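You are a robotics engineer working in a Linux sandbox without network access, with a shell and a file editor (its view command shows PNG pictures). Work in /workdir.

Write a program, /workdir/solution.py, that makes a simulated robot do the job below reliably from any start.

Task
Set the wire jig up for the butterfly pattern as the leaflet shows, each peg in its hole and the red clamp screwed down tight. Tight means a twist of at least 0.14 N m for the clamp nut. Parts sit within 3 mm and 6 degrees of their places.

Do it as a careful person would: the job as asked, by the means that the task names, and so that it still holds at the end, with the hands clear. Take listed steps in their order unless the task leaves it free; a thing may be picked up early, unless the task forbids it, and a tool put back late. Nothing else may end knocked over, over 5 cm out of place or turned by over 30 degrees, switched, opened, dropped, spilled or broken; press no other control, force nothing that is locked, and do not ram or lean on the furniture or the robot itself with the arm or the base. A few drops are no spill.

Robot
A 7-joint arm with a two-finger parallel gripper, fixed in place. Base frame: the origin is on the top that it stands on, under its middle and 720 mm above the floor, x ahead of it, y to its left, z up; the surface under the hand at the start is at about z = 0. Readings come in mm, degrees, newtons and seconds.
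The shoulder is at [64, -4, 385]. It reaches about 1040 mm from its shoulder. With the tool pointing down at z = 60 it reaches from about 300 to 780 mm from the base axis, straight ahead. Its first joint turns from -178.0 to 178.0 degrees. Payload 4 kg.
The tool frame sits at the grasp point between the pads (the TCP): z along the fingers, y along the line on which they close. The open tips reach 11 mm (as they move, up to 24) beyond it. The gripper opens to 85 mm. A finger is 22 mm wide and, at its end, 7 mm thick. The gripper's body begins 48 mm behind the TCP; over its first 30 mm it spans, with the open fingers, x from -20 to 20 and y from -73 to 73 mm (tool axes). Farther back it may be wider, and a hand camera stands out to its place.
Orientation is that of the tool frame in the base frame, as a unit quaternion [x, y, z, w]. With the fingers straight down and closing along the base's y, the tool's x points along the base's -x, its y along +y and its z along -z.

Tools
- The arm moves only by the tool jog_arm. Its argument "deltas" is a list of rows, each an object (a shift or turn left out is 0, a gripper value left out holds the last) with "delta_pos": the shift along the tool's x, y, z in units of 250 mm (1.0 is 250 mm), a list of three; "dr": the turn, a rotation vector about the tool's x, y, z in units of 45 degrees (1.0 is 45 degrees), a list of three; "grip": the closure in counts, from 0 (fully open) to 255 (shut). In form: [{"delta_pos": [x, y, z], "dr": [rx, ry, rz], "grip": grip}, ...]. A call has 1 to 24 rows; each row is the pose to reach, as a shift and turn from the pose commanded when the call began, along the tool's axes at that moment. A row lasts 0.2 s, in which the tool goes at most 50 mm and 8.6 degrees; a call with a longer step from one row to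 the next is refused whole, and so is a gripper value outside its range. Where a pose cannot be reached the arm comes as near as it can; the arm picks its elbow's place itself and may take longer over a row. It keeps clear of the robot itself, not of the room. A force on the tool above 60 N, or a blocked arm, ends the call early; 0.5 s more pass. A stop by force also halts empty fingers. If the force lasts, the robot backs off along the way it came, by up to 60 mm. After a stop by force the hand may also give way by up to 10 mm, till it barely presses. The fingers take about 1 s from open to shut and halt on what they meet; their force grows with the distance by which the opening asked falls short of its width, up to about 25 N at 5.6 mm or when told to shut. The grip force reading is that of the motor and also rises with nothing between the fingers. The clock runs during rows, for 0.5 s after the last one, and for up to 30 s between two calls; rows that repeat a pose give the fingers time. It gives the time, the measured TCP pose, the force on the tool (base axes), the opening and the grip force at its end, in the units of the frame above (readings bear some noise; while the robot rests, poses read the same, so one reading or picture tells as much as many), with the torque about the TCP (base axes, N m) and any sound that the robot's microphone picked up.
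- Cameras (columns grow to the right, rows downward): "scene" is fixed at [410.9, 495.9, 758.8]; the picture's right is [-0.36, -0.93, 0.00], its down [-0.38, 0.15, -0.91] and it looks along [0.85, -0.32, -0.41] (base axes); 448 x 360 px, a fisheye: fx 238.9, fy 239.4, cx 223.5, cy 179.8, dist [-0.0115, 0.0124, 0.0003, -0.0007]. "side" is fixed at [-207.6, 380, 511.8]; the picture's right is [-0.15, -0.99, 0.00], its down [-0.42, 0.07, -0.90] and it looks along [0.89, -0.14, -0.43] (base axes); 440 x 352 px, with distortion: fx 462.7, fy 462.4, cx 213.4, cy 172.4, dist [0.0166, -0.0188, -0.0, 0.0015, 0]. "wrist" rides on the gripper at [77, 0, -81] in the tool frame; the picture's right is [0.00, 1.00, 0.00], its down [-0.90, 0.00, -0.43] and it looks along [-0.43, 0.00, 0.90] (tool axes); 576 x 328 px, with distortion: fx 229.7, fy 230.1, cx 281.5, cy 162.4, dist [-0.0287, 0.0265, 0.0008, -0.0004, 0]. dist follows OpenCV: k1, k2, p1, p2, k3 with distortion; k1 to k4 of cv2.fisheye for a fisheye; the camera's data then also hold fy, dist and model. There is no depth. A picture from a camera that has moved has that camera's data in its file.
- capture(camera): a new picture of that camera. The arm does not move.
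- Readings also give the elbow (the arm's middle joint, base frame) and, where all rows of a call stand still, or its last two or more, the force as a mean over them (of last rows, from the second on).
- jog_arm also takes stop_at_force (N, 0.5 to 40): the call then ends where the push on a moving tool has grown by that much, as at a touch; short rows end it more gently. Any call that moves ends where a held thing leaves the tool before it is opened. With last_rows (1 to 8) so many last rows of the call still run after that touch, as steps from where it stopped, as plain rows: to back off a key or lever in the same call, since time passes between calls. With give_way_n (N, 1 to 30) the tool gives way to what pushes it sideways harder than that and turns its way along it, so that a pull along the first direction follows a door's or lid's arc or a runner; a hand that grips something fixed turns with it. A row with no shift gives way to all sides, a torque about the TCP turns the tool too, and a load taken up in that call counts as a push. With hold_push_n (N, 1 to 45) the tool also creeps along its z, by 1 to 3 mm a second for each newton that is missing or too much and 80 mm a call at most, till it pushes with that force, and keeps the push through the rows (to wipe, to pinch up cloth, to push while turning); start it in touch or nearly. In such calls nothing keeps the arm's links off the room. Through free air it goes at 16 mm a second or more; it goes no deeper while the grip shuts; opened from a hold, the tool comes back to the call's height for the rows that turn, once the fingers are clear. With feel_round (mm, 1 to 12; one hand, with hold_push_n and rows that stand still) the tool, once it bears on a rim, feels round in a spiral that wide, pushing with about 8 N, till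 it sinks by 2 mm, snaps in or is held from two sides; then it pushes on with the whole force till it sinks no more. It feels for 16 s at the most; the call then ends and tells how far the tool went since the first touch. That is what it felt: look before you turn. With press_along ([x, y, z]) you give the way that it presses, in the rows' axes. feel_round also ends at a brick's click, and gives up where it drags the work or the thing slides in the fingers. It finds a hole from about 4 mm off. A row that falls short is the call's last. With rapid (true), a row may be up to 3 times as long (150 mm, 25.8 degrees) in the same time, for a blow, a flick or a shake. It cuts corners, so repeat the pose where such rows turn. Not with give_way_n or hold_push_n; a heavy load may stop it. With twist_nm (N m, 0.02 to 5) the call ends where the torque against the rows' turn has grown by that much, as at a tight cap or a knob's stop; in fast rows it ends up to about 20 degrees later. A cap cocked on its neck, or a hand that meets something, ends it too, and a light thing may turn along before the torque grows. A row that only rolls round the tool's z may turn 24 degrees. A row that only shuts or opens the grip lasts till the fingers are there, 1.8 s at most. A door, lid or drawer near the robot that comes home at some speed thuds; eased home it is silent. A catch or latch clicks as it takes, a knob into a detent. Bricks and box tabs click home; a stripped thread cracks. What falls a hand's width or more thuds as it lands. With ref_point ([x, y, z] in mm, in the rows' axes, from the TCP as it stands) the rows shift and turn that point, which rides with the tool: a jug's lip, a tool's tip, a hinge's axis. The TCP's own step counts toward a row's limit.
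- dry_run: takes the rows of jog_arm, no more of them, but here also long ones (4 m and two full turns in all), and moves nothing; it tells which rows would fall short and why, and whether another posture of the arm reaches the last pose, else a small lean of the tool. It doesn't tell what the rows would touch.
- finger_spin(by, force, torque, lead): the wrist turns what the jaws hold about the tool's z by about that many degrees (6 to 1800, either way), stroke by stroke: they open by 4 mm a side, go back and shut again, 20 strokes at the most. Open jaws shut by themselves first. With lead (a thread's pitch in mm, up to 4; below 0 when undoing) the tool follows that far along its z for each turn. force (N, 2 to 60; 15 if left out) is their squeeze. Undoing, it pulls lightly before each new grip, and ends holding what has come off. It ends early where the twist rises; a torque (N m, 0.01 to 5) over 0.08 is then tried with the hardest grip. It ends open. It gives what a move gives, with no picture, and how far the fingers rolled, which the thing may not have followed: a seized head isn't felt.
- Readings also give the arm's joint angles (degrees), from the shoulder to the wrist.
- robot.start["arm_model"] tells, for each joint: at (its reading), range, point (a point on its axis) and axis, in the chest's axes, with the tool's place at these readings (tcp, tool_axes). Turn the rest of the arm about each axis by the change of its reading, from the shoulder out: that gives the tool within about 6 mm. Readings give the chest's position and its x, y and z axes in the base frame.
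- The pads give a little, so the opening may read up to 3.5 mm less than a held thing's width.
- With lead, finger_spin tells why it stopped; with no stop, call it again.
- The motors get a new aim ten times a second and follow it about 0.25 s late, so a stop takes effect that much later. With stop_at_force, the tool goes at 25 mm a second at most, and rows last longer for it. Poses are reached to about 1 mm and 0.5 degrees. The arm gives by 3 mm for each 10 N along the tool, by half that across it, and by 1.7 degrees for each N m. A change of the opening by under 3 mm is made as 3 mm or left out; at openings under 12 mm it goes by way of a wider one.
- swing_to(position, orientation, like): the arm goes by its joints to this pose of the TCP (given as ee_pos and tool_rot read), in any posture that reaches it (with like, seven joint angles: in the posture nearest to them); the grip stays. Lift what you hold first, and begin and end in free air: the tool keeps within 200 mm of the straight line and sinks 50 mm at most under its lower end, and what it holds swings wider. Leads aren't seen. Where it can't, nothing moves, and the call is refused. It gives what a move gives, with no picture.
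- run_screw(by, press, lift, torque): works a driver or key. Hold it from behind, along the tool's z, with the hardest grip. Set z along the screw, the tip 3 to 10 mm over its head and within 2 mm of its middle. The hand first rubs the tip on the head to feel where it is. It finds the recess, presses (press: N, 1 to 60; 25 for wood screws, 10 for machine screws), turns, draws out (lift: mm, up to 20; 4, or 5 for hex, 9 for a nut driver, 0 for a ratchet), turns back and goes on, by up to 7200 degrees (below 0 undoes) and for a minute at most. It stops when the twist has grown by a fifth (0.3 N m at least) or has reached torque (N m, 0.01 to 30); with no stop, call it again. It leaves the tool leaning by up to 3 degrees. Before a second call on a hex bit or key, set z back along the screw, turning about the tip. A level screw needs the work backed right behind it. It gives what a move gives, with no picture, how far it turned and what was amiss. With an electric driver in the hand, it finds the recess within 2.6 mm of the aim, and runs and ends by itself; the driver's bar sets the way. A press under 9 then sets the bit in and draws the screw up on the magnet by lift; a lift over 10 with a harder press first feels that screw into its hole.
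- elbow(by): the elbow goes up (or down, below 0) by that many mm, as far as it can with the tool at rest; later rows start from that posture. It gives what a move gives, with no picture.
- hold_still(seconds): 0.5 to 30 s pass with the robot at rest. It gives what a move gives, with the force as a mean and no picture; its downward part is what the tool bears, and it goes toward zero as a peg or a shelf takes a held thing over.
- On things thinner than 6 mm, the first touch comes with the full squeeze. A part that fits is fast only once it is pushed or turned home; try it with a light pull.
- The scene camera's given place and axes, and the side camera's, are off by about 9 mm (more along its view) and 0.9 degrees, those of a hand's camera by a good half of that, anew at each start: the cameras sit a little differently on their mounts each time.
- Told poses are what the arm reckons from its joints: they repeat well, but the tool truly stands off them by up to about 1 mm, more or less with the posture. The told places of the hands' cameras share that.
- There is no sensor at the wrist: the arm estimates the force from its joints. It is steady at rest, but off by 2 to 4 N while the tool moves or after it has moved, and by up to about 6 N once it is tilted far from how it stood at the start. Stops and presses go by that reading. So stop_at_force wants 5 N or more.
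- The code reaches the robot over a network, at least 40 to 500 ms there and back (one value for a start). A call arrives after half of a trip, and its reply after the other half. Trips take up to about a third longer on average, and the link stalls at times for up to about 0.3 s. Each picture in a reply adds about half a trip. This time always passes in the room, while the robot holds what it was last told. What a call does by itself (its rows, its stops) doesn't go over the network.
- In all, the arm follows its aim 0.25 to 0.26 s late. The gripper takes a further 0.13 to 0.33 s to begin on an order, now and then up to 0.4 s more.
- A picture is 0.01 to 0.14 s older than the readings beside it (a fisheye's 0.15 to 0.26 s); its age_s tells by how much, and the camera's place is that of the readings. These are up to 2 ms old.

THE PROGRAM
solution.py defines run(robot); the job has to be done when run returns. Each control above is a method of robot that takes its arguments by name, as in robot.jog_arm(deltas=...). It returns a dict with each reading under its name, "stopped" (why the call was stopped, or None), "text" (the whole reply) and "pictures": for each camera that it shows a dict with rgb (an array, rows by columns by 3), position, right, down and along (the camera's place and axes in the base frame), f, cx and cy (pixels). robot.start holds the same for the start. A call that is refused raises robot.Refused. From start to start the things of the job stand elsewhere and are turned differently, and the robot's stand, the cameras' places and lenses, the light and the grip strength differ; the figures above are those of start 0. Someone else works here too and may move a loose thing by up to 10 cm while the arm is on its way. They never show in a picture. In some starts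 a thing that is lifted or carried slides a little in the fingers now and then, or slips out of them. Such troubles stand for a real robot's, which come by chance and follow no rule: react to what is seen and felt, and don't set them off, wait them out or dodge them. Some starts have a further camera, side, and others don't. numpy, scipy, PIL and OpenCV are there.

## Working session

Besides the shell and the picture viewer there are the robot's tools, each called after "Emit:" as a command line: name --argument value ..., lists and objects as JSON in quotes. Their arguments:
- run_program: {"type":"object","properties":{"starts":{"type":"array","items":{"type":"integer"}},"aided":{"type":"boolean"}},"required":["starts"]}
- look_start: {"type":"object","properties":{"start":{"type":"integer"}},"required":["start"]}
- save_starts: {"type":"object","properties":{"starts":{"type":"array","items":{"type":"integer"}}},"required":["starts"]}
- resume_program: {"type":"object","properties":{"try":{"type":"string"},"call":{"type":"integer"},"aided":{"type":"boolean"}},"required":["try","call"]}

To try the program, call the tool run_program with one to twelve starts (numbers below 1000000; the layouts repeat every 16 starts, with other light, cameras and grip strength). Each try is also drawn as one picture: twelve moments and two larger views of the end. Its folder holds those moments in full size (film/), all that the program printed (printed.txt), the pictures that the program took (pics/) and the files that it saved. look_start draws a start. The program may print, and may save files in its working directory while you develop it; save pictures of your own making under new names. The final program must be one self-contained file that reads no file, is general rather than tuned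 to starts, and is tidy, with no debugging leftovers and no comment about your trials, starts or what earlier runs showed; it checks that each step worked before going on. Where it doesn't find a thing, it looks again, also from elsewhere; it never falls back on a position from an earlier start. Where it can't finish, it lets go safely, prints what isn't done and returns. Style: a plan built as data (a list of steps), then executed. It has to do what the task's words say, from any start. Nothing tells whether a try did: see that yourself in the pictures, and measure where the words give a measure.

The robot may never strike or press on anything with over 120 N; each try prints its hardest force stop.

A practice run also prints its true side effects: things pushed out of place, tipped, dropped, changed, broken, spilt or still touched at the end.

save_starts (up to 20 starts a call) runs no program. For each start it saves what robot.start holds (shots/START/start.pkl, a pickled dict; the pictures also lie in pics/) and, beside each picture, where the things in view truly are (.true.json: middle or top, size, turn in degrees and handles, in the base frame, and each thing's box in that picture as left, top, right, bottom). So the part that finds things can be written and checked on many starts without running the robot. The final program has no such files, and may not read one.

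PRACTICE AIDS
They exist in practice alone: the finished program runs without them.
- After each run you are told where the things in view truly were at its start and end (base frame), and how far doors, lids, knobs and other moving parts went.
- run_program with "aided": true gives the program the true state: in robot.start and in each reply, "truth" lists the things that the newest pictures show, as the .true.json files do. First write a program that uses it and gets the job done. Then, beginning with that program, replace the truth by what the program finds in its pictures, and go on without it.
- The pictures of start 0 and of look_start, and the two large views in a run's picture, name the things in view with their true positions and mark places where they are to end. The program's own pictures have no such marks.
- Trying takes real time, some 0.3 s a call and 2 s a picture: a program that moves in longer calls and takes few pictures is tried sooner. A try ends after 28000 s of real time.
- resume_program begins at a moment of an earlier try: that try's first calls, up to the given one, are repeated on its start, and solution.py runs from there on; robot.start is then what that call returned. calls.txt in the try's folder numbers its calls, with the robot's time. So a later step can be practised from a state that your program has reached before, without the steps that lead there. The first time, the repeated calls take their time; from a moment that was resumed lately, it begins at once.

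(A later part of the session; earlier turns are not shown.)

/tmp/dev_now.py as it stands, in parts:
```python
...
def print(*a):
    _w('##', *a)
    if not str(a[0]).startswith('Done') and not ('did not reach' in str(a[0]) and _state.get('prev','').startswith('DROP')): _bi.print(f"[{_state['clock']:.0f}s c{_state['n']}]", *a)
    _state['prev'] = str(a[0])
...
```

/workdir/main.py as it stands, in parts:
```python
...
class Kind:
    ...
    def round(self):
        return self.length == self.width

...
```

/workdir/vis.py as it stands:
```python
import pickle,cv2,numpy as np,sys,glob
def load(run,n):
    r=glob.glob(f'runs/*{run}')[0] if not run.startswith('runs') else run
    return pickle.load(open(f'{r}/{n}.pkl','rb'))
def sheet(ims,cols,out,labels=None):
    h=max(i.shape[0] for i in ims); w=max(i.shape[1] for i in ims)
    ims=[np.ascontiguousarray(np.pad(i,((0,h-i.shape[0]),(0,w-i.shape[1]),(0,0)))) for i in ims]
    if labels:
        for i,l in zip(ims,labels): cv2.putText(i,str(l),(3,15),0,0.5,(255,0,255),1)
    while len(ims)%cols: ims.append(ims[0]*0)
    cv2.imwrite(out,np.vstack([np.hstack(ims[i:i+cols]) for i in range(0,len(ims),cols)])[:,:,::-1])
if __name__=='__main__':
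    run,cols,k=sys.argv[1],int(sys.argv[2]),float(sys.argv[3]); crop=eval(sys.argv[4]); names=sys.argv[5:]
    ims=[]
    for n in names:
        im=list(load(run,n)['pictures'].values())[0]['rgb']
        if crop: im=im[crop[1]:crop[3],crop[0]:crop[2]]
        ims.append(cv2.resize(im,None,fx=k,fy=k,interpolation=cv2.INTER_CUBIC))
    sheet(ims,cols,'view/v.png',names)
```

View /workdir/view/v.png

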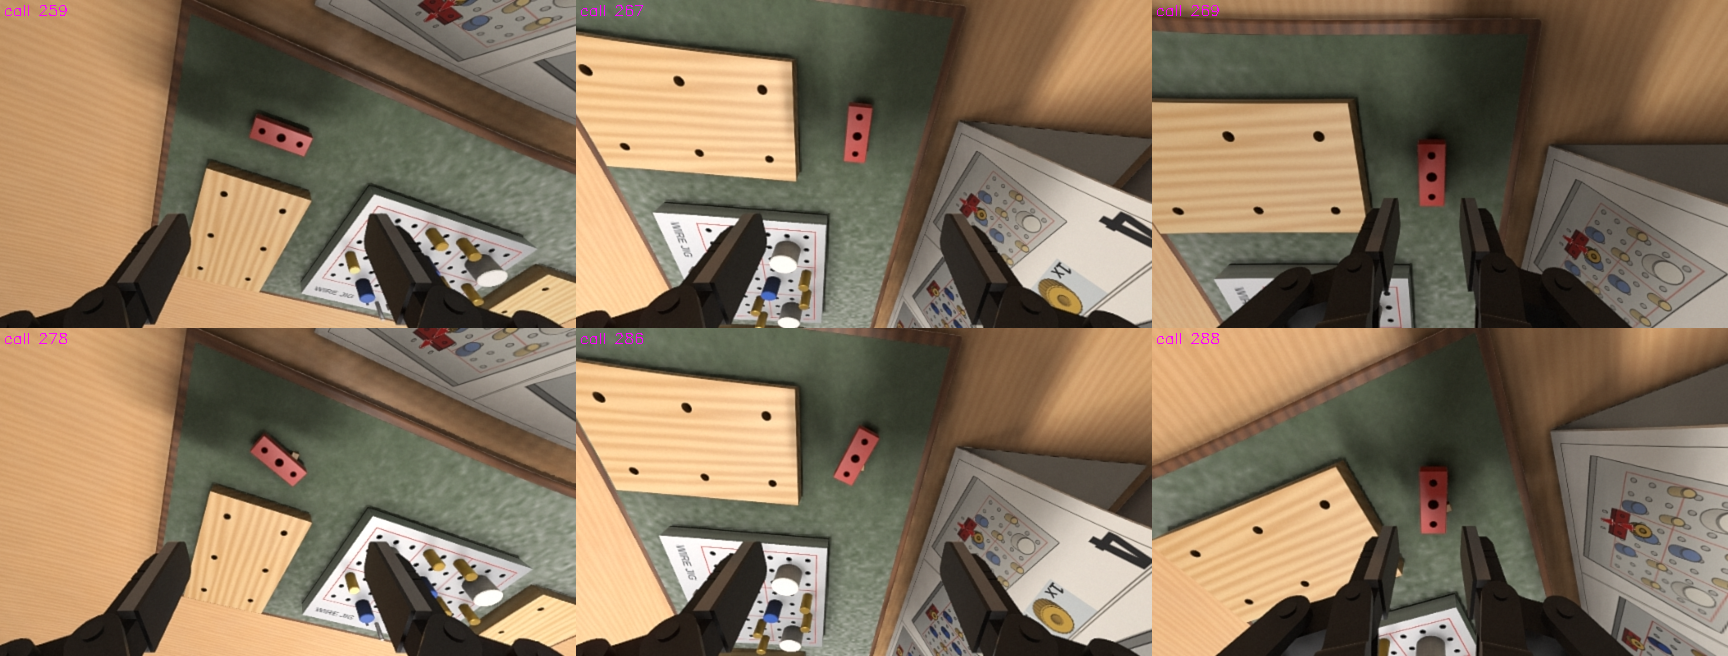

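Emit:
run_program --starts '[51,52,53,54,55,46]'

```text
start 51: the program ran to its end; ended at 811 s after 344 calls; force stops 0; side effects: none; picture: runs/028_start51/film.png
truly, at the start (base frame, mm): large peg middle [655.0, 240.0, 42.0], turned -180.0 degrees; large peg middle [255.0, 240.0, 42.0], turned -180.0 degrees; medium peg middle [713.0, 240.0, 42.0], turned -180.0 degrees; medium peg middle [313.0, 240.0, 42.0], turned -180.0 degrees; medium peg middle [655.0, 298.0, 42.0], turned -180.0 degrees; medium peg middle [255.0, 298.0, 42.0], turned -180.0 degrees; small peg middle [713.0, 298.0, 42.0], turned 180.0 degrees; small peg middle [313.0, 298.0, 42.0], turned 180.0 degrees; small peg middle [655.0, 356.0, 42.0], turned 180.0 degrees; small peg middle [255.0, 356.0, 42.0], turned 180.0 degrees; small peg middle [713.0, 356.0, 42.0], turned 180.0 degrees; small peg middle [313.0, 356.0, 42.0], turned 180.0 degrees; wire clamp middle [684.0, 168.0, 34.0], turned 180.0 degrees; clamp nut middle [284.0, 168.0, 34.0], turned 180.0 degrees; wire jig leaflet middle [484.0, -22.0, 133.0], turned -180.0 degrees; wire jig plate middle [484.0, 273.0, 43.0], turned 180.0 degrees
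truly, at the end (base frame, mm): large peg middle [544.0, 229.0, 44.0], turned -164.0 degrees; large peg middle [424.0, 229.0, 44.0], turned 165.0 degrees; medium peg middle [524.0, 309.0, 44.0], turned -165.0 degrees; medium peg middle [484.0, 249.0, 44.0], turned 180.0 degrees; medium peg middle [484.0, 289.0, 44.0], turned 180.0 degrees; medium peg middle [444.0, 309.0, 44.0], turned 165.0 degrees; small peg middle [524.0, 269.0, 44.0], turned 180.0 degrees; small peg middle [444.0, 269.0, 44.0], turned 165.0 degrees; small peg middle [504.0, 209.0, 44.0], turned 179.0 degrees; small peg middle [404.0, 269.0, 44.0], turned 165.0 degrees; small peg middle [564.0, 269.0, 44.0], turned 180.0 degrees; small peg middle [464.0, 209.0, 44.0], turned 150.0 degrees; wire clamp middle [485.0, 340.0, 45.0], turned 180.0 degrees; clamp nut middle [484.0, 340.0, 56.0], turned -179.0 degrees; wire jig plate middle [484.0, 273.0, 43.0], turned 180.0 degrees; wire jig project board middle [484.0, 253.0, 19.0], turned 180.0 degrees
Done: fit the large peg at (60, -30).
Done: fit the large peg at (-60, -30).
Done: fit the medium peg at (40, 50).
Done: fit the medium peg at (0, 30).
Done: fit the medium peg at (0, -10).
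Done: fit the medium peg at (-40, 50).
Done: fit the small peg at (80, 10).
Done: fit the small peg at (40, 10).
Done: fit the small peg at (20, -50).
Done: fit the small peg at (-20, -50).
Done: fit the small peg at (-40, 10).
Done: fit the small peg at (-80, 10).
Done: fit the clamp at (0, 81).
Done: fit the clamp nut at (0, 81).
Done: tighten the clamp nut at (0, 81).
The butterfly pattern is set up and the clamp is tight.

start 52: the program ran to its end; ended at 784 s after 342 calls; force stops 0; side effects: none; picture: runs/028_start52/film.png
truly, at the start (base frame, mm): large peg middle [705.0, 140.0, 42.0], turned -180.0 degrees; large peg middle [305.0, 140.0, 42.0], turned -180.0 degrees; medium peg middle [763.0, 140.0, 42.0], turned -180.0 degrees; medium peg middle [363.0, 140.0, 42.0], turned -180.0 degrees; medium peg middle [705.0, 198.0, 42.0], turned -180.0 degrees; medium peg middle [305.0, 198.0, 42.0], turned -180.0 degrees; small peg middle [763.0, 198.0, 42.0], turned 180.0 degrees; small peg middle [363.0, 198.0, 42.0], turned 180.0 degrees; small peg middle [705.0, 256.0, 42.0], turned 180.0 degrees; small peg middle [305.0, 256.0, 42.0], turned 180.0 degrees; small peg middle [763.0, 256.0, 42.0], turned 180.0 degrees; small peg middle [363.0, 256.0, 42.0], turned 180.0 degrees; wire clamp middle [734.0, 68.0, 34.0], turned 180.0 degrees; clamp nut middle [334.0, 68.0, 34.0], turned 180.0 degrees; wire jig plate middle [534.0, 173.0, 43.0], turned 180.0 degrees; wire jig leaflet middle [500.0, -111.0, 133.0], turned 180.0 degrees
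truly, at the end (base frame, mm): large peg middle [594.0, 129.0, 44.0], turned 180.0 degrees; large peg middle [474.0, 129.0, 44.0], turned 165.0 degrees; medium peg middle [574.0, 209.0, 44.0], turned -180.0 degrees; medium peg middle [534.0, 149.0, 44.0], turned 165.0 degrees; medium peg middle [534.0, 189.0, 44.0], turned 179.0 degrees; medium peg middle [494.0, 209.0, 44.0], turned 165.0 degrees; small peg middle [574.0, 169.0, 44.0], turned 179.0 degrees; small peg middle [514.0, 109.0, 44.0], turned 165.0 degrees; small peg middle [554.0, 109.0, 44.0], turned -180.0 degrees; small peg middle [454.0, 169.0, 44.0], turned 165.0 degrees; small peg middle [614.0, 169.0, 44.0], turned -179.0 degrees; small peg middle [494.0, 169.0, 44.0], turned 149.0 degrees; wire clamp middle [535.0, 240.0, 45.0], turned 180.0 degrees; clamp nut middle [534.0, 240.0, 56.0], turned 180.0 degrees; wire jig plate middle [534.0, 173.0, 43.0], turned 180.0 degrees; wire jig project board middle [534.0, 153.0, 19.0], turned 180.0 degrees
Done: fit the large peg at (60, -30).
Done: fit the large peg at (-60, -30).
Done: fit the medium peg at (40, 50).
Done: fit the medium peg at (0, 30).
Done: fit the medium peg at (0, -10).
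Done: fit the medium peg at (-40, 50).
Done: fit the small peg at (80, 10).
Done: fit the small peg at (40, 10).
Done: fit the small peg at (20, -50).
Done: fit the small peg at (-20, -50).
Done: fit the small peg at (-40, 10).
Done: fit the small peg at (-80, 10).
Done: fit the clamp at (0, 81).
Done: fit the clamp nut at (0, 81).
Done: tighten the clamp nut at (0, 81).
The butterfly pattern is set up and the clamp is tight.

start 53: the program ran to its end; ended at 931 s after 362 calls; force stops 0; side effects: none; picture: runs/028_start53/film.png
truly, at the start (base frame, mm): large peg middle [705.0, 190.0, 42.0], turned -180.0 degrees; large peg middle [305.0, 190.0, 42.0], turned -180.0 degrees; medium peg middle [763.0, 190.0, 42.0], turned -180.0 degrees; medium peg middle [363.0, 190.0, 42.0], turned -180.0 degrees; medium peg middle [705.0, 248.0, 42.0], turned -180.0 degrees; medium peg middle [305.0, 248.0, 42.0], turned -180.0 degrees; small peg middle [763.0, 248.0, 42.0], turned 180.0 degrees; small peg middle [363.0, 248.0, 42.0], turned 180.0 degrees; small peg middle [705.0, 306.0, 42.0], turned 180.0 degrees; small peg middle [305.0, 306.0, 42.0], turned 180.0 degrees; small peg middle [763.0, 306.0, 42.0], turned 180.0 degrees; small peg middle [363.0, 306.0, 42.0], turned 180.0 degrees; wire clamp middle [734.0, 118.0, 34.0], turned 180.0 degrees; clamp nut middle [334.0, 118.0, 34.0], turned 180.0 degrees; wire jig plate middle [534.0, 223.0, 43.0], turned 180.0 degrees; wire jig project board middle [534.0, 203.0, 19.0], turned 180.0 degrees
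truly, at the end (base frame, mm): large peg middle [594.0, 179.0, 44.0], turned 180.0 degrees; large peg middle [474.0, 179.0, 44.0], turned 164.0 degrees; medium peg middle [574.0, 259.0, 44.0], turned -165.0 degrees; medium peg middle [534.0, 199.0, 44.0], turned 164.0 degrees; medium peg middle [534.0, 239.0, 44.0], turned -166.0 degrees; medium peg middle [494.0, 259.0, 44.0], turned 165.0 degrees; small peg middle [574.0, 219.0, 44.0], turned -165.0 degrees; small peg middle [494.0, 219.0, 44.0], turned 165.0 degrees; small peg middle [554.0, 159.0, 44.0], turned 176.0 degrees; small peg middle [454.0, 219.0, 44.0], turned 165.0 degrees; small peg middle [614.0, 219.0, 44.0], turned 166.0 degrees; small peg middle [514.0, 159.0, 44.0], turned 149.0 degrees; wire clamp middle [535.0, 291.0, 45.0], turned 180.0 degrees; clamp nut middle [534.0, 290.0, 56.0], turned 167.0 degrees; wire jig plate middle [534.0, 223.0, 43.0], turned 180.0 degrees; wire jig project board middle [534.0, 203.0, 19.0], turned 180.0 degrees
Done: fit the large peg at (60, -30).
Done: fit the large peg at (-60, -30).
Done: fit the medium peg at (40, 50).
Done: fit the medium peg at (0, 30).
Done: fit the medium peg at (0, -10).
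Done: fit the medium peg at (-40, 50).
Done: fit the small peg at (80, 10).
Done: fit the small peg at (40, 10).
The small peg did not reach its place.
Done: fit the small peg at (20, -50).
Done: fit the small peg at (-20, -50).
Done: fit the small peg at (-40, 10).
Done: fit the small peg at (-80, 10).
Done: fit the clamp at (0, 81).
Done: fit the clamp nut at (0, 81).
Done: tighten the clamp nut at (0, 81).
The butterfly pattern is set up and the clamp is tight.

start 54: the program ran to its end; ended at 772 s after 345 calls; force stops 0; side effects: none; picture: runs/028_start54/film.png
truly, at the start (base frame, mm): large peg middle [705.0, 140.0, 42.0], turned -180.0 degrees; large peg middle [305.0, 140.0, 42.0], turned -180.0 degrees; medium peg middle [763.0, 140.0, 42.0], turned -180.0 degrees; medium peg middle [363.0, 140.0, 42.0], turned -180.0 degrees; medium peg middle [705.0, 198.0, 42.0], turned -180.0 degrees; medium peg middle [305.0, 198.0, 42.0], turned -180.0 degrees; small peg middle [763.0, 198.0, 42.0], turned 180.0 degrees; small peg middle [363.0, 198.0, 42.0], turned 180.0 degrees; small peg middle [705.0, 256.0, 42.0], turned 180.0 degrees; small peg middle [305.0, 256.0, 42.0], turned 180.0 degrees; small peg middle [763.0, 256.0, 42.0], turned 180.0 degrees; small peg middle [363.0, 256.0, 42.0], turned 180.0 degrees; wire clamp middle [734.0, 68.0, 34.0], turned 180.0 degrees; clamp nut middle [334.0, 68.0, 34.0], turned 180.0 degrees; wire jig plate middle [534.0, 173.0, 43.0], turned 180.0 degrees; wire jig project board middle [534.0, 153.0, 19.0], turned 180.0 degrees
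truly, at the end (base frame, mm): large peg middle [594.0, 129.0, 44.0], turned 180.0 degrees; large peg middle [474.0, 129.0, 44.0], turned 165.0 degrees; medium peg middle [574.0, 209.0, 44.0], turned -180.0 degrees; medium peg middle [534.0, 149.0, 44.0], turned 166.0 degrees; medium peg middle [534.0, 189.0, 44.0], turned -180.0 degrees; medium peg middle [494.0, 209.0, 44.0], turned 165.0 degrees; small peg middle [614.0, 169.0, 44.0], turned -180.0 degrees; small peg middle [514.0, 109.0, 44.0], turned 164.0 degrees; small peg middle [554.0, 109.0, 44.0], turned -180.0 degrees; small peg middle [454.0, 169.0, 44.0], turned 164.0 degrees; small peg middle [574.0, 169.0, 44.0], turned -180.0 degrees; small peg middle [494.0, 169.0, 44.0], turned 150.0 degrees; wire clamp middle [533.0, 241.0, 45.0], turned 180.0 degrees; clamp nut middle [534.0, 240.0, 56.0], turned 180.0 degrees; wire jig plate middle [534.0, 173.0, 43.0], turned -180.0 degrees; wire jig project board middle [534.0, 153.0, 19.0], turned 180.0 degrees
Done: fit the large peg at (60, -30).
Done: fit the large peg at (-60, -30).
Done: fit the medium peg at (40, 50).
Done: fit the medium peg at (0, 30).
Done: fit the medium peg at (0, -10).
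Done: fit the medium peg at (-40, 50).
Done: fit the small peg at (80, 10).
Done: fit the small peg at (40, 10).
Done: fit the small peg at (20, -50).
Done: fit the small peg at (-20, -50).
Done: fit the small peg at (-40, 10).
Done: fit the small peg at (-80, 10).
Done: fit the clamp at (0, 81).
Done: fit the clamp nut at (0, 81).
Done: tighten the clamp nut at (0, 81).
The butterfly pattern is set up and the clamp is tight.

start 55: the program ran to its end; ended at 760 s after 350 calls; force stops 0; side effects: none; picture: runs/028_start55/film.png
truly, at the start (base frame, mm): large peg middle [705.0, 90.0, 42.0], turned -180.0 degrees; large peg middle [305.0, 90.0, 42.0], turned -180.0 degrees; medium peg middle [763.0, 90.0, 42.0], turned -180.0 degrees; medium peg middle [363.0, 90.0, 42.0], turned -180.0 degrees; medium peg middle [705.0, 148.0, 42.0], turned -180.0 degrees; medium peg middle [305.0, 148.0, 42.0], turned -180.0 degrees; small peg middle [763.0, 148.0, 42.0], turned 180.0 degrees; small peg middle [363.0, 148.0, 42.0], turned 180.0 degrees; small peg middle [705.0, 206.0, 42.0], turned 180.0 degrees; small peg middle [305.0, 206.0, 42.0], turned 180.0 degrees; small peg middle [763.0, 206.0, 42.0], turned 180.0 degrees; small peg middle [363.0, 206.0, 42.0], turned 180.0 degrees; wire clamp middle [734.0, 18.0, 34.0], turned 180.0 degrees; clamp nut middle [334.0, 18.0, 34.0], turned 180.0 degrees; wire jig leaflet middle [529.0, -166.0, 133.0], turned 179.0 degrees
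truly, at the end (base frame, mm): large peg middle [595.0, 79.0, 44.0], turned -180.0 degrees; large peg middle [474.0, 78.0, 44.0], turned -180.0 degrees; medium peg middle [574.0, 158.0, 44.0], turned -165.0 degrees; medium peg middle [534.0, 99.0, 44.0], turned 180.0 degrees; medium peg middle [534.0, 139.0, 44.0], turned 180.0 degrees; medium peg middle [494.0, 158.0, 44.0], turned 165.0 degrees; small peg middle [615.0, 119.0, 44.0], turned -180.0 degrees; small peg middle [514.0, 58.0, 44.0], turned 150.0 degrees; small peg middle [555.0, 58.0, 44.0], turned 167.0 degrees; small peg middle [454.0, 118.0, 44.0], turned 150.0 degrees; small peg middle [574.0, 118.0, 44.0], turned -180.0 degrees; small peg middle [495.0, 118.0, 44.0], turned 165.0 degrees; wire clamp middle [534.0, 189.0, 45.0], turned -180.0 degrees; clamp nut middle [534.0, 190.0, 56.0], turned 177.0 degrees; wire jig plate middle [534.0, 123.0, 43.0], turned -180.0 degrees; wire jig project board middle [534.0, 103.0, 19.0], turned -180.0 degrees
Done: fit the large peg at (60, -30).
Done: fit the large peg at (-60, -30).
Done: fit the medium peg at (40, 50).
Done: fit the medium peg at (0, 30).
Done: fit the medium peg at (0, -10).
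Done: fit the medium peg at (-40, 50).
Done: fit the small peg at (80, 10).
Done: fit the small peg at (40, 10).
Done: fit the small peg at (20, -50).
Done: fit the small peg at (-20, -50).
Done: fit the small peg at (-40, 10).
Done: fit the small peg at (-80, 10).
Done: fit the clamp at (0, 81).
Done: fit the clamp nut at (0, 81).
Done: tighten the clamp nut at (0, 81).
The butterfly pattern is set up and the clamp is tight.

start 46: the program ran to its end; ended at 856 s after 395 calls; force stops 0; side effects: none; picture: runs/028_start46/film.png
truly, at the start (base frame, mm): large peg middle [705.0, 140.0, 42.0], turned -180.0 degrees; large peg middle [305.0, 140.0, 42.0], turned -180.0 degrees; medium peg middle [763.0, 140.0, 42.0], turned -180.0 degrees; medium peg middle [363.0, 140.0, 42.0], turned -180.0 degrees; medium peg middle [705.0, 198.0, 42.0], turned -180.0 degrees; medium peg middle [305.0, 198.0, 42.0], turned -180.0 degrees; small peg middle [763.0, 198.0, 42.0], turned 180.0 degrees; small peg middle [363.0, 198.0, 42.0], turned 180.0 degrees; small peg middle [705.0, 256.0, 42.0], turned 180.0 degrees; small peg middle [305.0, 256.0, 42.0], turned 180.0 degrees; small peg middle [763.0, 256.0, 42.0], turned 180.0 degrees; small peg middle [363.0, 256.0, 42.0], turned 180.0 degrees; wire clamp middle [734.0, 68.0, 34.0], turned 180.0 degrees; clamp nut middle [334.0, 68.0, 34.0], turned 180.0 degrees; wire jig leaflet middle [534.0, -122.0, 133.0], turned 180.0 degrees; wire jig project board middle [534.0, 153.0, 19.0], turned 180.0 degrees
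truly, at the end (base frame, mm): large peg middle [594.0, 129.0, 44.0], turned -180.0 degrees; large peg middle [474.0, 129.0, 44.0], turned 165.0 degrees; medium peg middle [574.0, 209.0, 44.0], turned -180.0 degrees; medium peg middle [534.0, 149.0, 44.0], turned 165.0 degrees; medium peg middle [534.0, 189.0, 44.0], turned -180.0 degrees; medium peg middle [494.0, 209.0, 44.0], turned -176.0 degrees; small peg middle [574.0, 169.0, 44.0], turned -179.0 degrees; small peg middle [494.0, 169.0, 44.0], turned 165.0 degrees; small peg middle [554.0, 109.0, 44.0], turned -180.0 degrees; small peg middle [454.0, 169.0, 44.0], turned 165.0 degrees; small peg middle [614.0, 169.0, 44.0], turned -180.0 degrees; small peg middle [514.0, 109.0, 44.0], turned 150.0 degrees; wire clamp middle [535.0, 240.0, 45.0], turned -179.0 degrees; clamp nut middle [534.0, 240.0, 56.0], turned -179.0 degrees; wire jig plate middle [534.0, 173.0, 43.0], turned -180.0 degrees; wire jig project board middle [534.0, 153.0, 19.0], turned 180.0 degrees
Done: fit the large peg at (60, -30).
Done: fit the large peg at (-60, -30).
Done: fit the medium peg at (40, 50).
Done: fit the medium peg at (0, 30).
Done: fit the medium peg at (0, -10).
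The medium peg did not reach its place.
Done: fit the medium peg at (-40, 50).
Done: fit the small peg at (80, 10).
Done: fit the small peg at (40, 10).
Done: fit the small peg at (20, -50).
Done: fit the small peg at (-20, -50).
Done: fit the small peg at (-40, 10).
Done: fit the small peg at (-80, 10).
Done: fit the clamp at (0, 81).
Done: fit the clamp nut at (0, 81).
Done: tighten the clamp nut at (0, 81).
The butterfly pattern is set up and the clamp is tight.
```

```bash
cd /workdir && python3 - <<'E'
import glob,cv2,numpy as np,json
from vis import sheet
for st in (53,46):
    run=f'runs/028_start{st}'
    L=[l.split() for l in open(run+'/calls.txt')]
    caps=[int(l[0]) for l in L if l[-1]=='capture']
    files=sorted(glob.glob(run+'/pics/*_wrist.png'))[-len(caps):]
    pos=[np.round(json.load(open(f[:-4]+'.json'))['position']).astype(int).tolist() for f in files]
    lo,hi=(165,225) if st==53 else (120,215)
    print(st,' '.join(f'{c}:{p}' for c,p in zip(caps,pos) if lo<=c<=hi))
E
```

```text
53 165:[622, 295, 218] 168:[688, 228, 218] 170:[825, 265, 200] 176:[630, 252, 202] 182:[580, 295, 218] 185:[647, 230, 217] 187:[771, 345, 192] 197:[662, 161, 208] 203:[606, 296, 208] 206:[686, 248, 208] 208:[726, 273, 184] 214:[633, 181, 188] 220:[566, 235, 218] 223:[628, 164, 218] 225:[416, 361, 191]
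46 125:[619, 174, 183] 131:[547, 233, 230] 134:[618, 156, 231] 136:[368, 263, 178] 146:[442, 146, 221] 151:[348, 283, 221] 154:[448, 249, 221] 157:[387, 109, 228] 162:[295, 245, 228] 165:[393, 212, 228] 178:[497, 200, 223] 183:[576, 178, 304] 188:[497, 200, 222] 195:[494, 293, 230] 200:[575, 227, 232] 202:[826, 273, 198] 208:[676, 186, 201] 214:[628, 252, 231]
```

```bash
cd /workdir && cmp solution.py old/v8/solution.py; ls runs | tail -20; for s in 53 46; do d=$(ls -d runs/*_start$s | tail -1); echo $d; cat $d/printed.txt | tail -20; ls $d/pics | wc -l; done; sed -n 1,60p vis.py
```

```text
026_start18
026_start21
026_start25
026_start31
027_start40
027_start41
027_start42
027_start43
027_start44
027_start45
027_start47
027_start48
027_start49
027_start50
028_start46
028_start51
028_start52
028_start53
028_start54
028_start55
runs/028_start53
Done: fit the large peg at (60, -30).
Done: fit the large peg at (-60, -30).
Done: fit the medium peg at (40, 50).
Done: fit the medium peg at (0, 30).
Done: fit the medium peg at (0, -10).
Done: fit the medium peg at (-40, 50).
Done: fit the small peg at (80, 10).
Done: fit the small peg at (40, 10).
The small peg did not reach its place.
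Done: fit the small peg at (20, -50).
Done: fit the small peg at (-20, -50).
Done: fit the small peg at (-40, 10).
Done: fit the small peg at (-80, 10).
Done: fit the clamp at (0, 81).
Done: fit the clamp nut at (0, 81).
Done: tighten the clamp nut at (0, 81).
The butterfly pattern is set up and the clamp is tight.
178
runs/028_start46
Done: fit the large peg at (60, -30).
Done: fit the large peg at (-60, -30).
Done: fit the medium peg at (40, 50).
Done: fit the medium peg at (0, 30).
Done: fit the medium peg at (0, -10).
The medium peg did not reach its place.
Done: fit the medium peg at (-40, 50).
Done: fit the small peg at (80, 10).
Done: fit the small peg at (40, 10).
Done: fit the small peg at (20, -50).
Done: fit the small peg at (-20, -50).
Done: fit the small peg at (-40, 10).
Done: fit the small peg at (-80, 10).
Done: fit the clamp at (0, 81).
Done: fit the clamp nut at (0, 81).
Done: tighten the clamp nut at (0, 81).
The butterfly pattern is set up and the clamp is tight.
186
import pickle,cv2,numpy as np,sys,glob
def load(run,n):
    r=glob.glob(f'runs/*{run}')[0] if not run.startswith('runs') else run
    return pickle.load(open(f'{r}/{n}.pkl','rb'))
def sheet(ims,cols,out,labels=None):
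    h=max(i.shape[0] for i in ims); w=max(i.shape[1] for i in ims)
    ims=[np.ascontiguousarray(np.pad(i,((0,h-i.shape[0]),(0,w-i.shape[1]),(0,0)))) for i in ims]
    if labels:
        for i,l in zip(ims,labels): cv2.putText(i,str(l),(3,15),0,0.5,(255,0,255),1)
    while len(ims)%cols: ims.append(ims[0]*0)
    cv2.imwrite(out,np.vstack([np.hstack(ims[i:i+cols]) for i in range(0,len(ims),cols)])[:,:,::-1])
if __name__=='__main__':
    run,cols,k=sys.argv[1],int(sys.argv[2]),float(sys.argv[3]); crop=eval(sys.argv[4]); names=sys.argv[5:]
    ims=[]
    for n in names:
        im=list(load(run,n)['pictures'].values())[0]['rgb']
        if crop: im=im[crop[1]:crop[3],crop[0]:crop[2]]
        ims.append(cv2.resize(im,None,fx=k,fy=k,interpolation=cv2.INTER_CUBIC))
    sheet(ims,cols,'view/v.png',names)
```

```bash
cd /workdir && d=$(ls -d runs/*_start53 | tail -1); sed -n 183,222p $d/calls.txt | cut -c1-220; echo; d=$(ls -d runs/*_start46 | tail -1); sed -n 132,184p $d/calls.txt | cut -c1-220
```

```text
183 373.7 s jog_arm
184 375.8 s jog_arm
185 376.2 s capture
186 380.2 s jog_arm
187 380.6 s capture
188 384.6 s jog_arm
189 386.3 s jog_arm
190 387.8 s jog_arm
191 389.1 s jog_arm
192 391.4 s jog_arm
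193 393.0 s jog_arm
194 394.3 s jog_arm
195 396.5 s jog_arm
196 398.6 s jog_arm
197 399.0 s capture
198 400.7 s elbow
199 402.9 s jog_arm
200 405.0 s jog_arm
201 407.2 s jog_arm
202 408.7 s jog_arm
203 409.3 s capture
204 411.6 s jog_arm
205 413.7 s jog_arm
206 414.2 s capture
207 419.5 s jog_arm
208 420.0 s capture
209 424.0 s jog_arm
210 425.7 s jog_arm
211 427.0 s jog_arm
212 428.3 s jog_arm
213 431.1 s jog_arm
214 431.5 s capture
215 435.7 s jog_arm
216 437.2 s jog_arm
217 438.4 s jog_arm
218 440.5 s jog_arm
219 442.3 s jog_arm
220 442.7 s capture
221 445.1 s jog_arm
222 447.4 s jog_arm

132 237.8 s jog_arm
133 239.6 s jog_arm
134 239.8 s capture
135 243.1 s jog_arm
136 243.3 s capture
137 246.9 s jog_arm
138 248.4 s jog_arm
139 249.5 s jog_arm
140 250.4 s jog_arm
141 251.8 s jog_arm
142 253.3 s jog_arm
143 254.2 s jog_arm
144 256.1 s jog_arm
145 258.2 s jog_arm
146 258.4 s capture
147 260.4 s jog_arm
148 262.2 s jog_arm
149 264.2 s jog_arm
150 265.5 s jog_arm
151 265.6 s capture
152 267.6 s jog_arm
153 269.5 s jog_arm
154 269.7 s capture
155 272.2 s jog_arm
156 274.2 s jog_arm
157 274.4 s capture
158 276.4 s jog_arm
159 278.2 s jog_arm
160 280.1 s jog_arm
161 281.4 s jog_arm
162 281.6 s capture
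163 283.6 s jog_arm
164 285.5 s jog_arm
165 285.7 s capture
166 290.2 s jog_arm
167 292.5 s jog_arm
168 296.0 s jog_arm
169 297.3 s jog_arm
170 298.4 s jog_arm
171 299.3 s jog_arm
172 301.4 s jog_arm
173 303.2 s jog_arm
174 304.4 s elbow
175 306.3 s jog_arm
176 307.8 s elbow
177 309.7 s jog_arm
178 309.8 s capture
179 311.8 s elbow
180 313.6 s jog_arm
181 315.8 s jog_arm
182 317.4 s jog_arm
183 317.6 s capture
184 319.4 s elbow
```

```bash
cd /workdir && python3 - <<'E'
import glob,cv2,vis
def go(run,want,out):
    caps=[int(l.split()[0]) for l in open(f'{run}/calls.txt') if l.split() and l.split()[-1]=='capture']
    files=sorted(glob.glob(f'{run}/pics/*.png'))
    print(len(caps),len(files),files[:4])
    m=dict(zip(caps,files[-len(caps):]))
    ims=[cv2.imread(m[c])[:,:,::-1] for c in want]
    vis.sheet(ims,3,out,[f'{c} {m[c].split("/")[-1]}' for c in want])
go('runs/028_start53',[187,197,203,206,208,214],'view/v53.png')
go('runs/028_start46',[136,146,151,154,157,162,165,178,183],'view/v46.png')
E
```

```text
86 89 ['runs/028_start53/pics/000_scene.png', 'runs/028_start53/pics/000_side.png', 'runs/028_start53/pics/000_wrist.png', 'runs/028_start53/pics/008_wrist.png']
90 93 ['runs/028_start46/pics/000_scene.png', 'runs/028_start46/pics/000_side.png', 'runs/028_start46/pics/000_wrist.png', 'runs/028_start46/pics/010_wrist.png']
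```

View /workdir/view/v53.png

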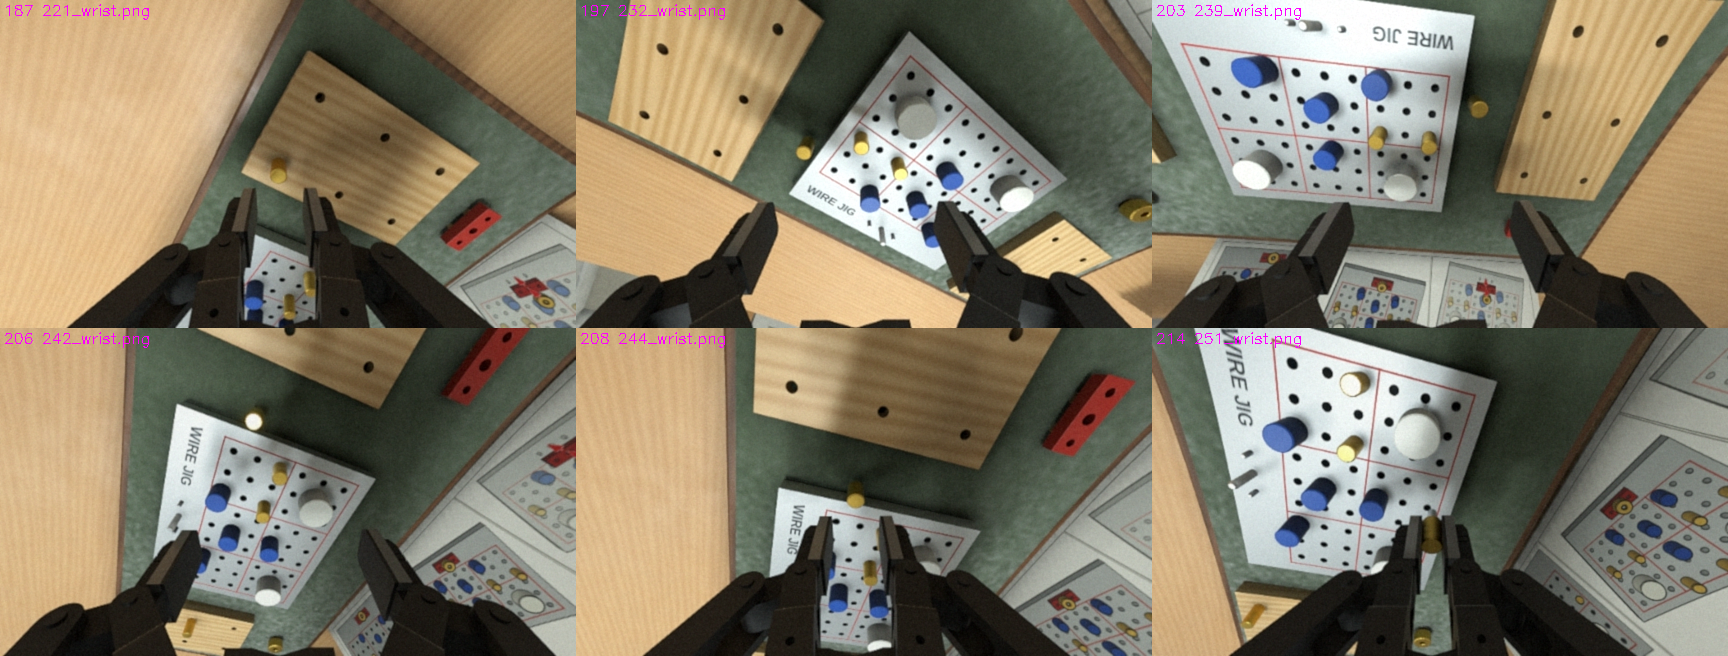

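View /workdir/view/v46.png

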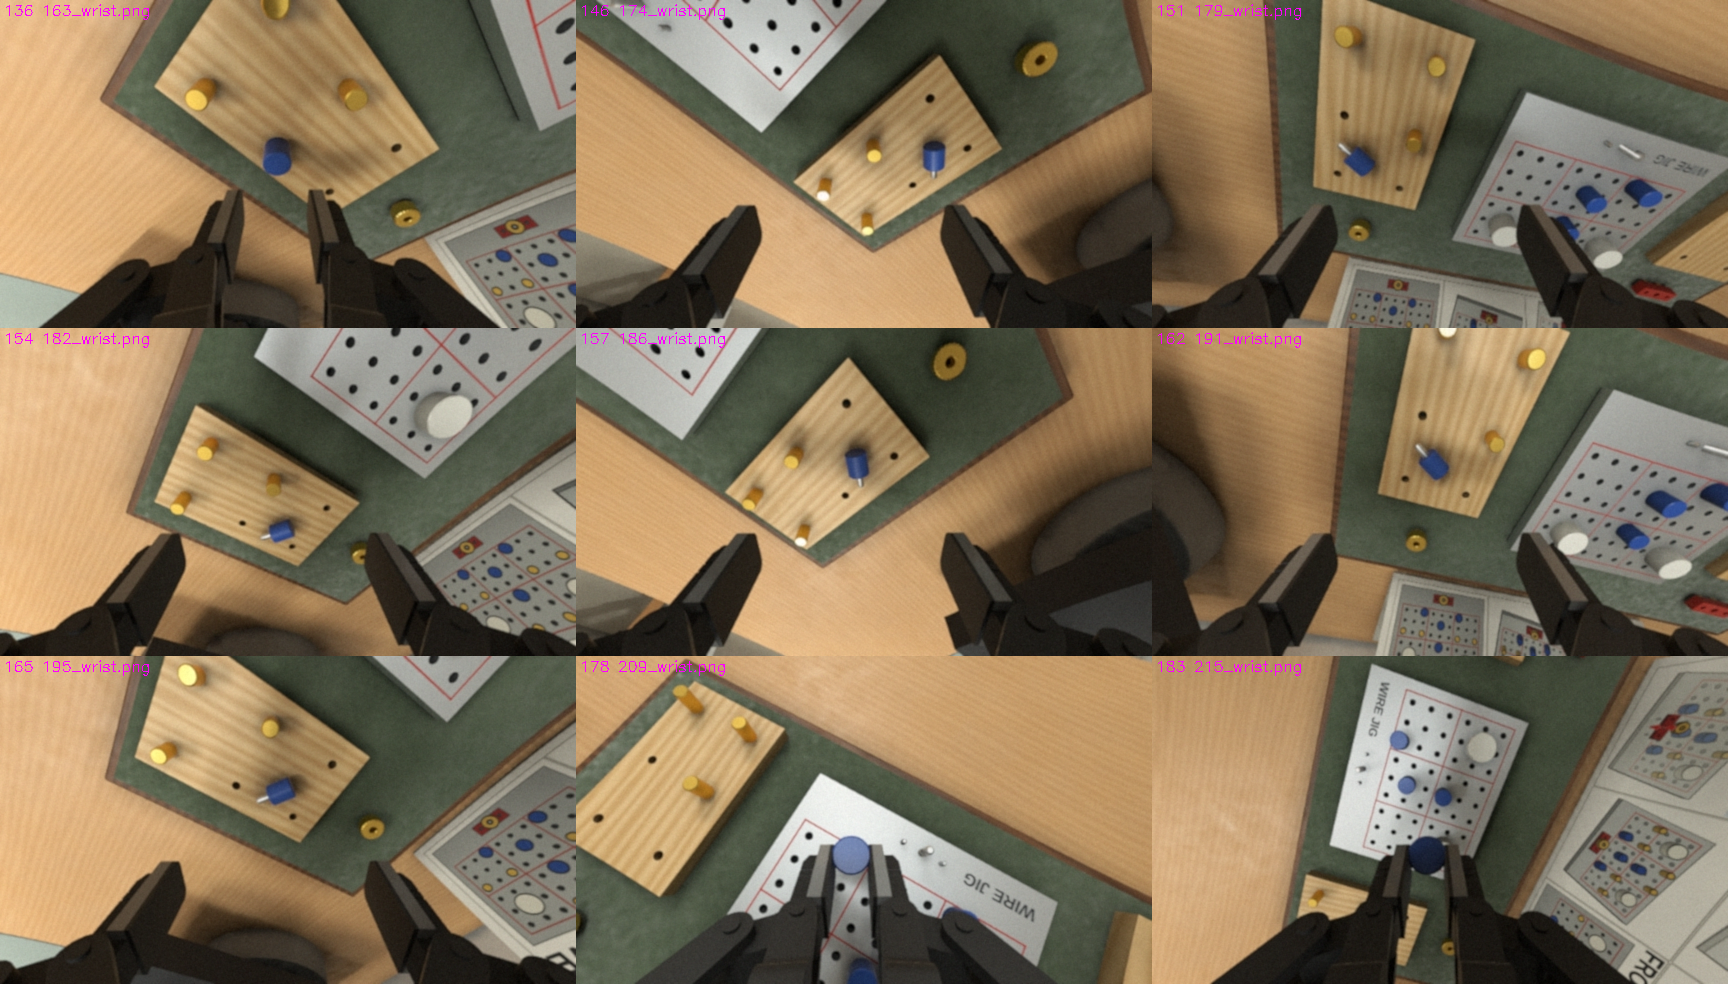

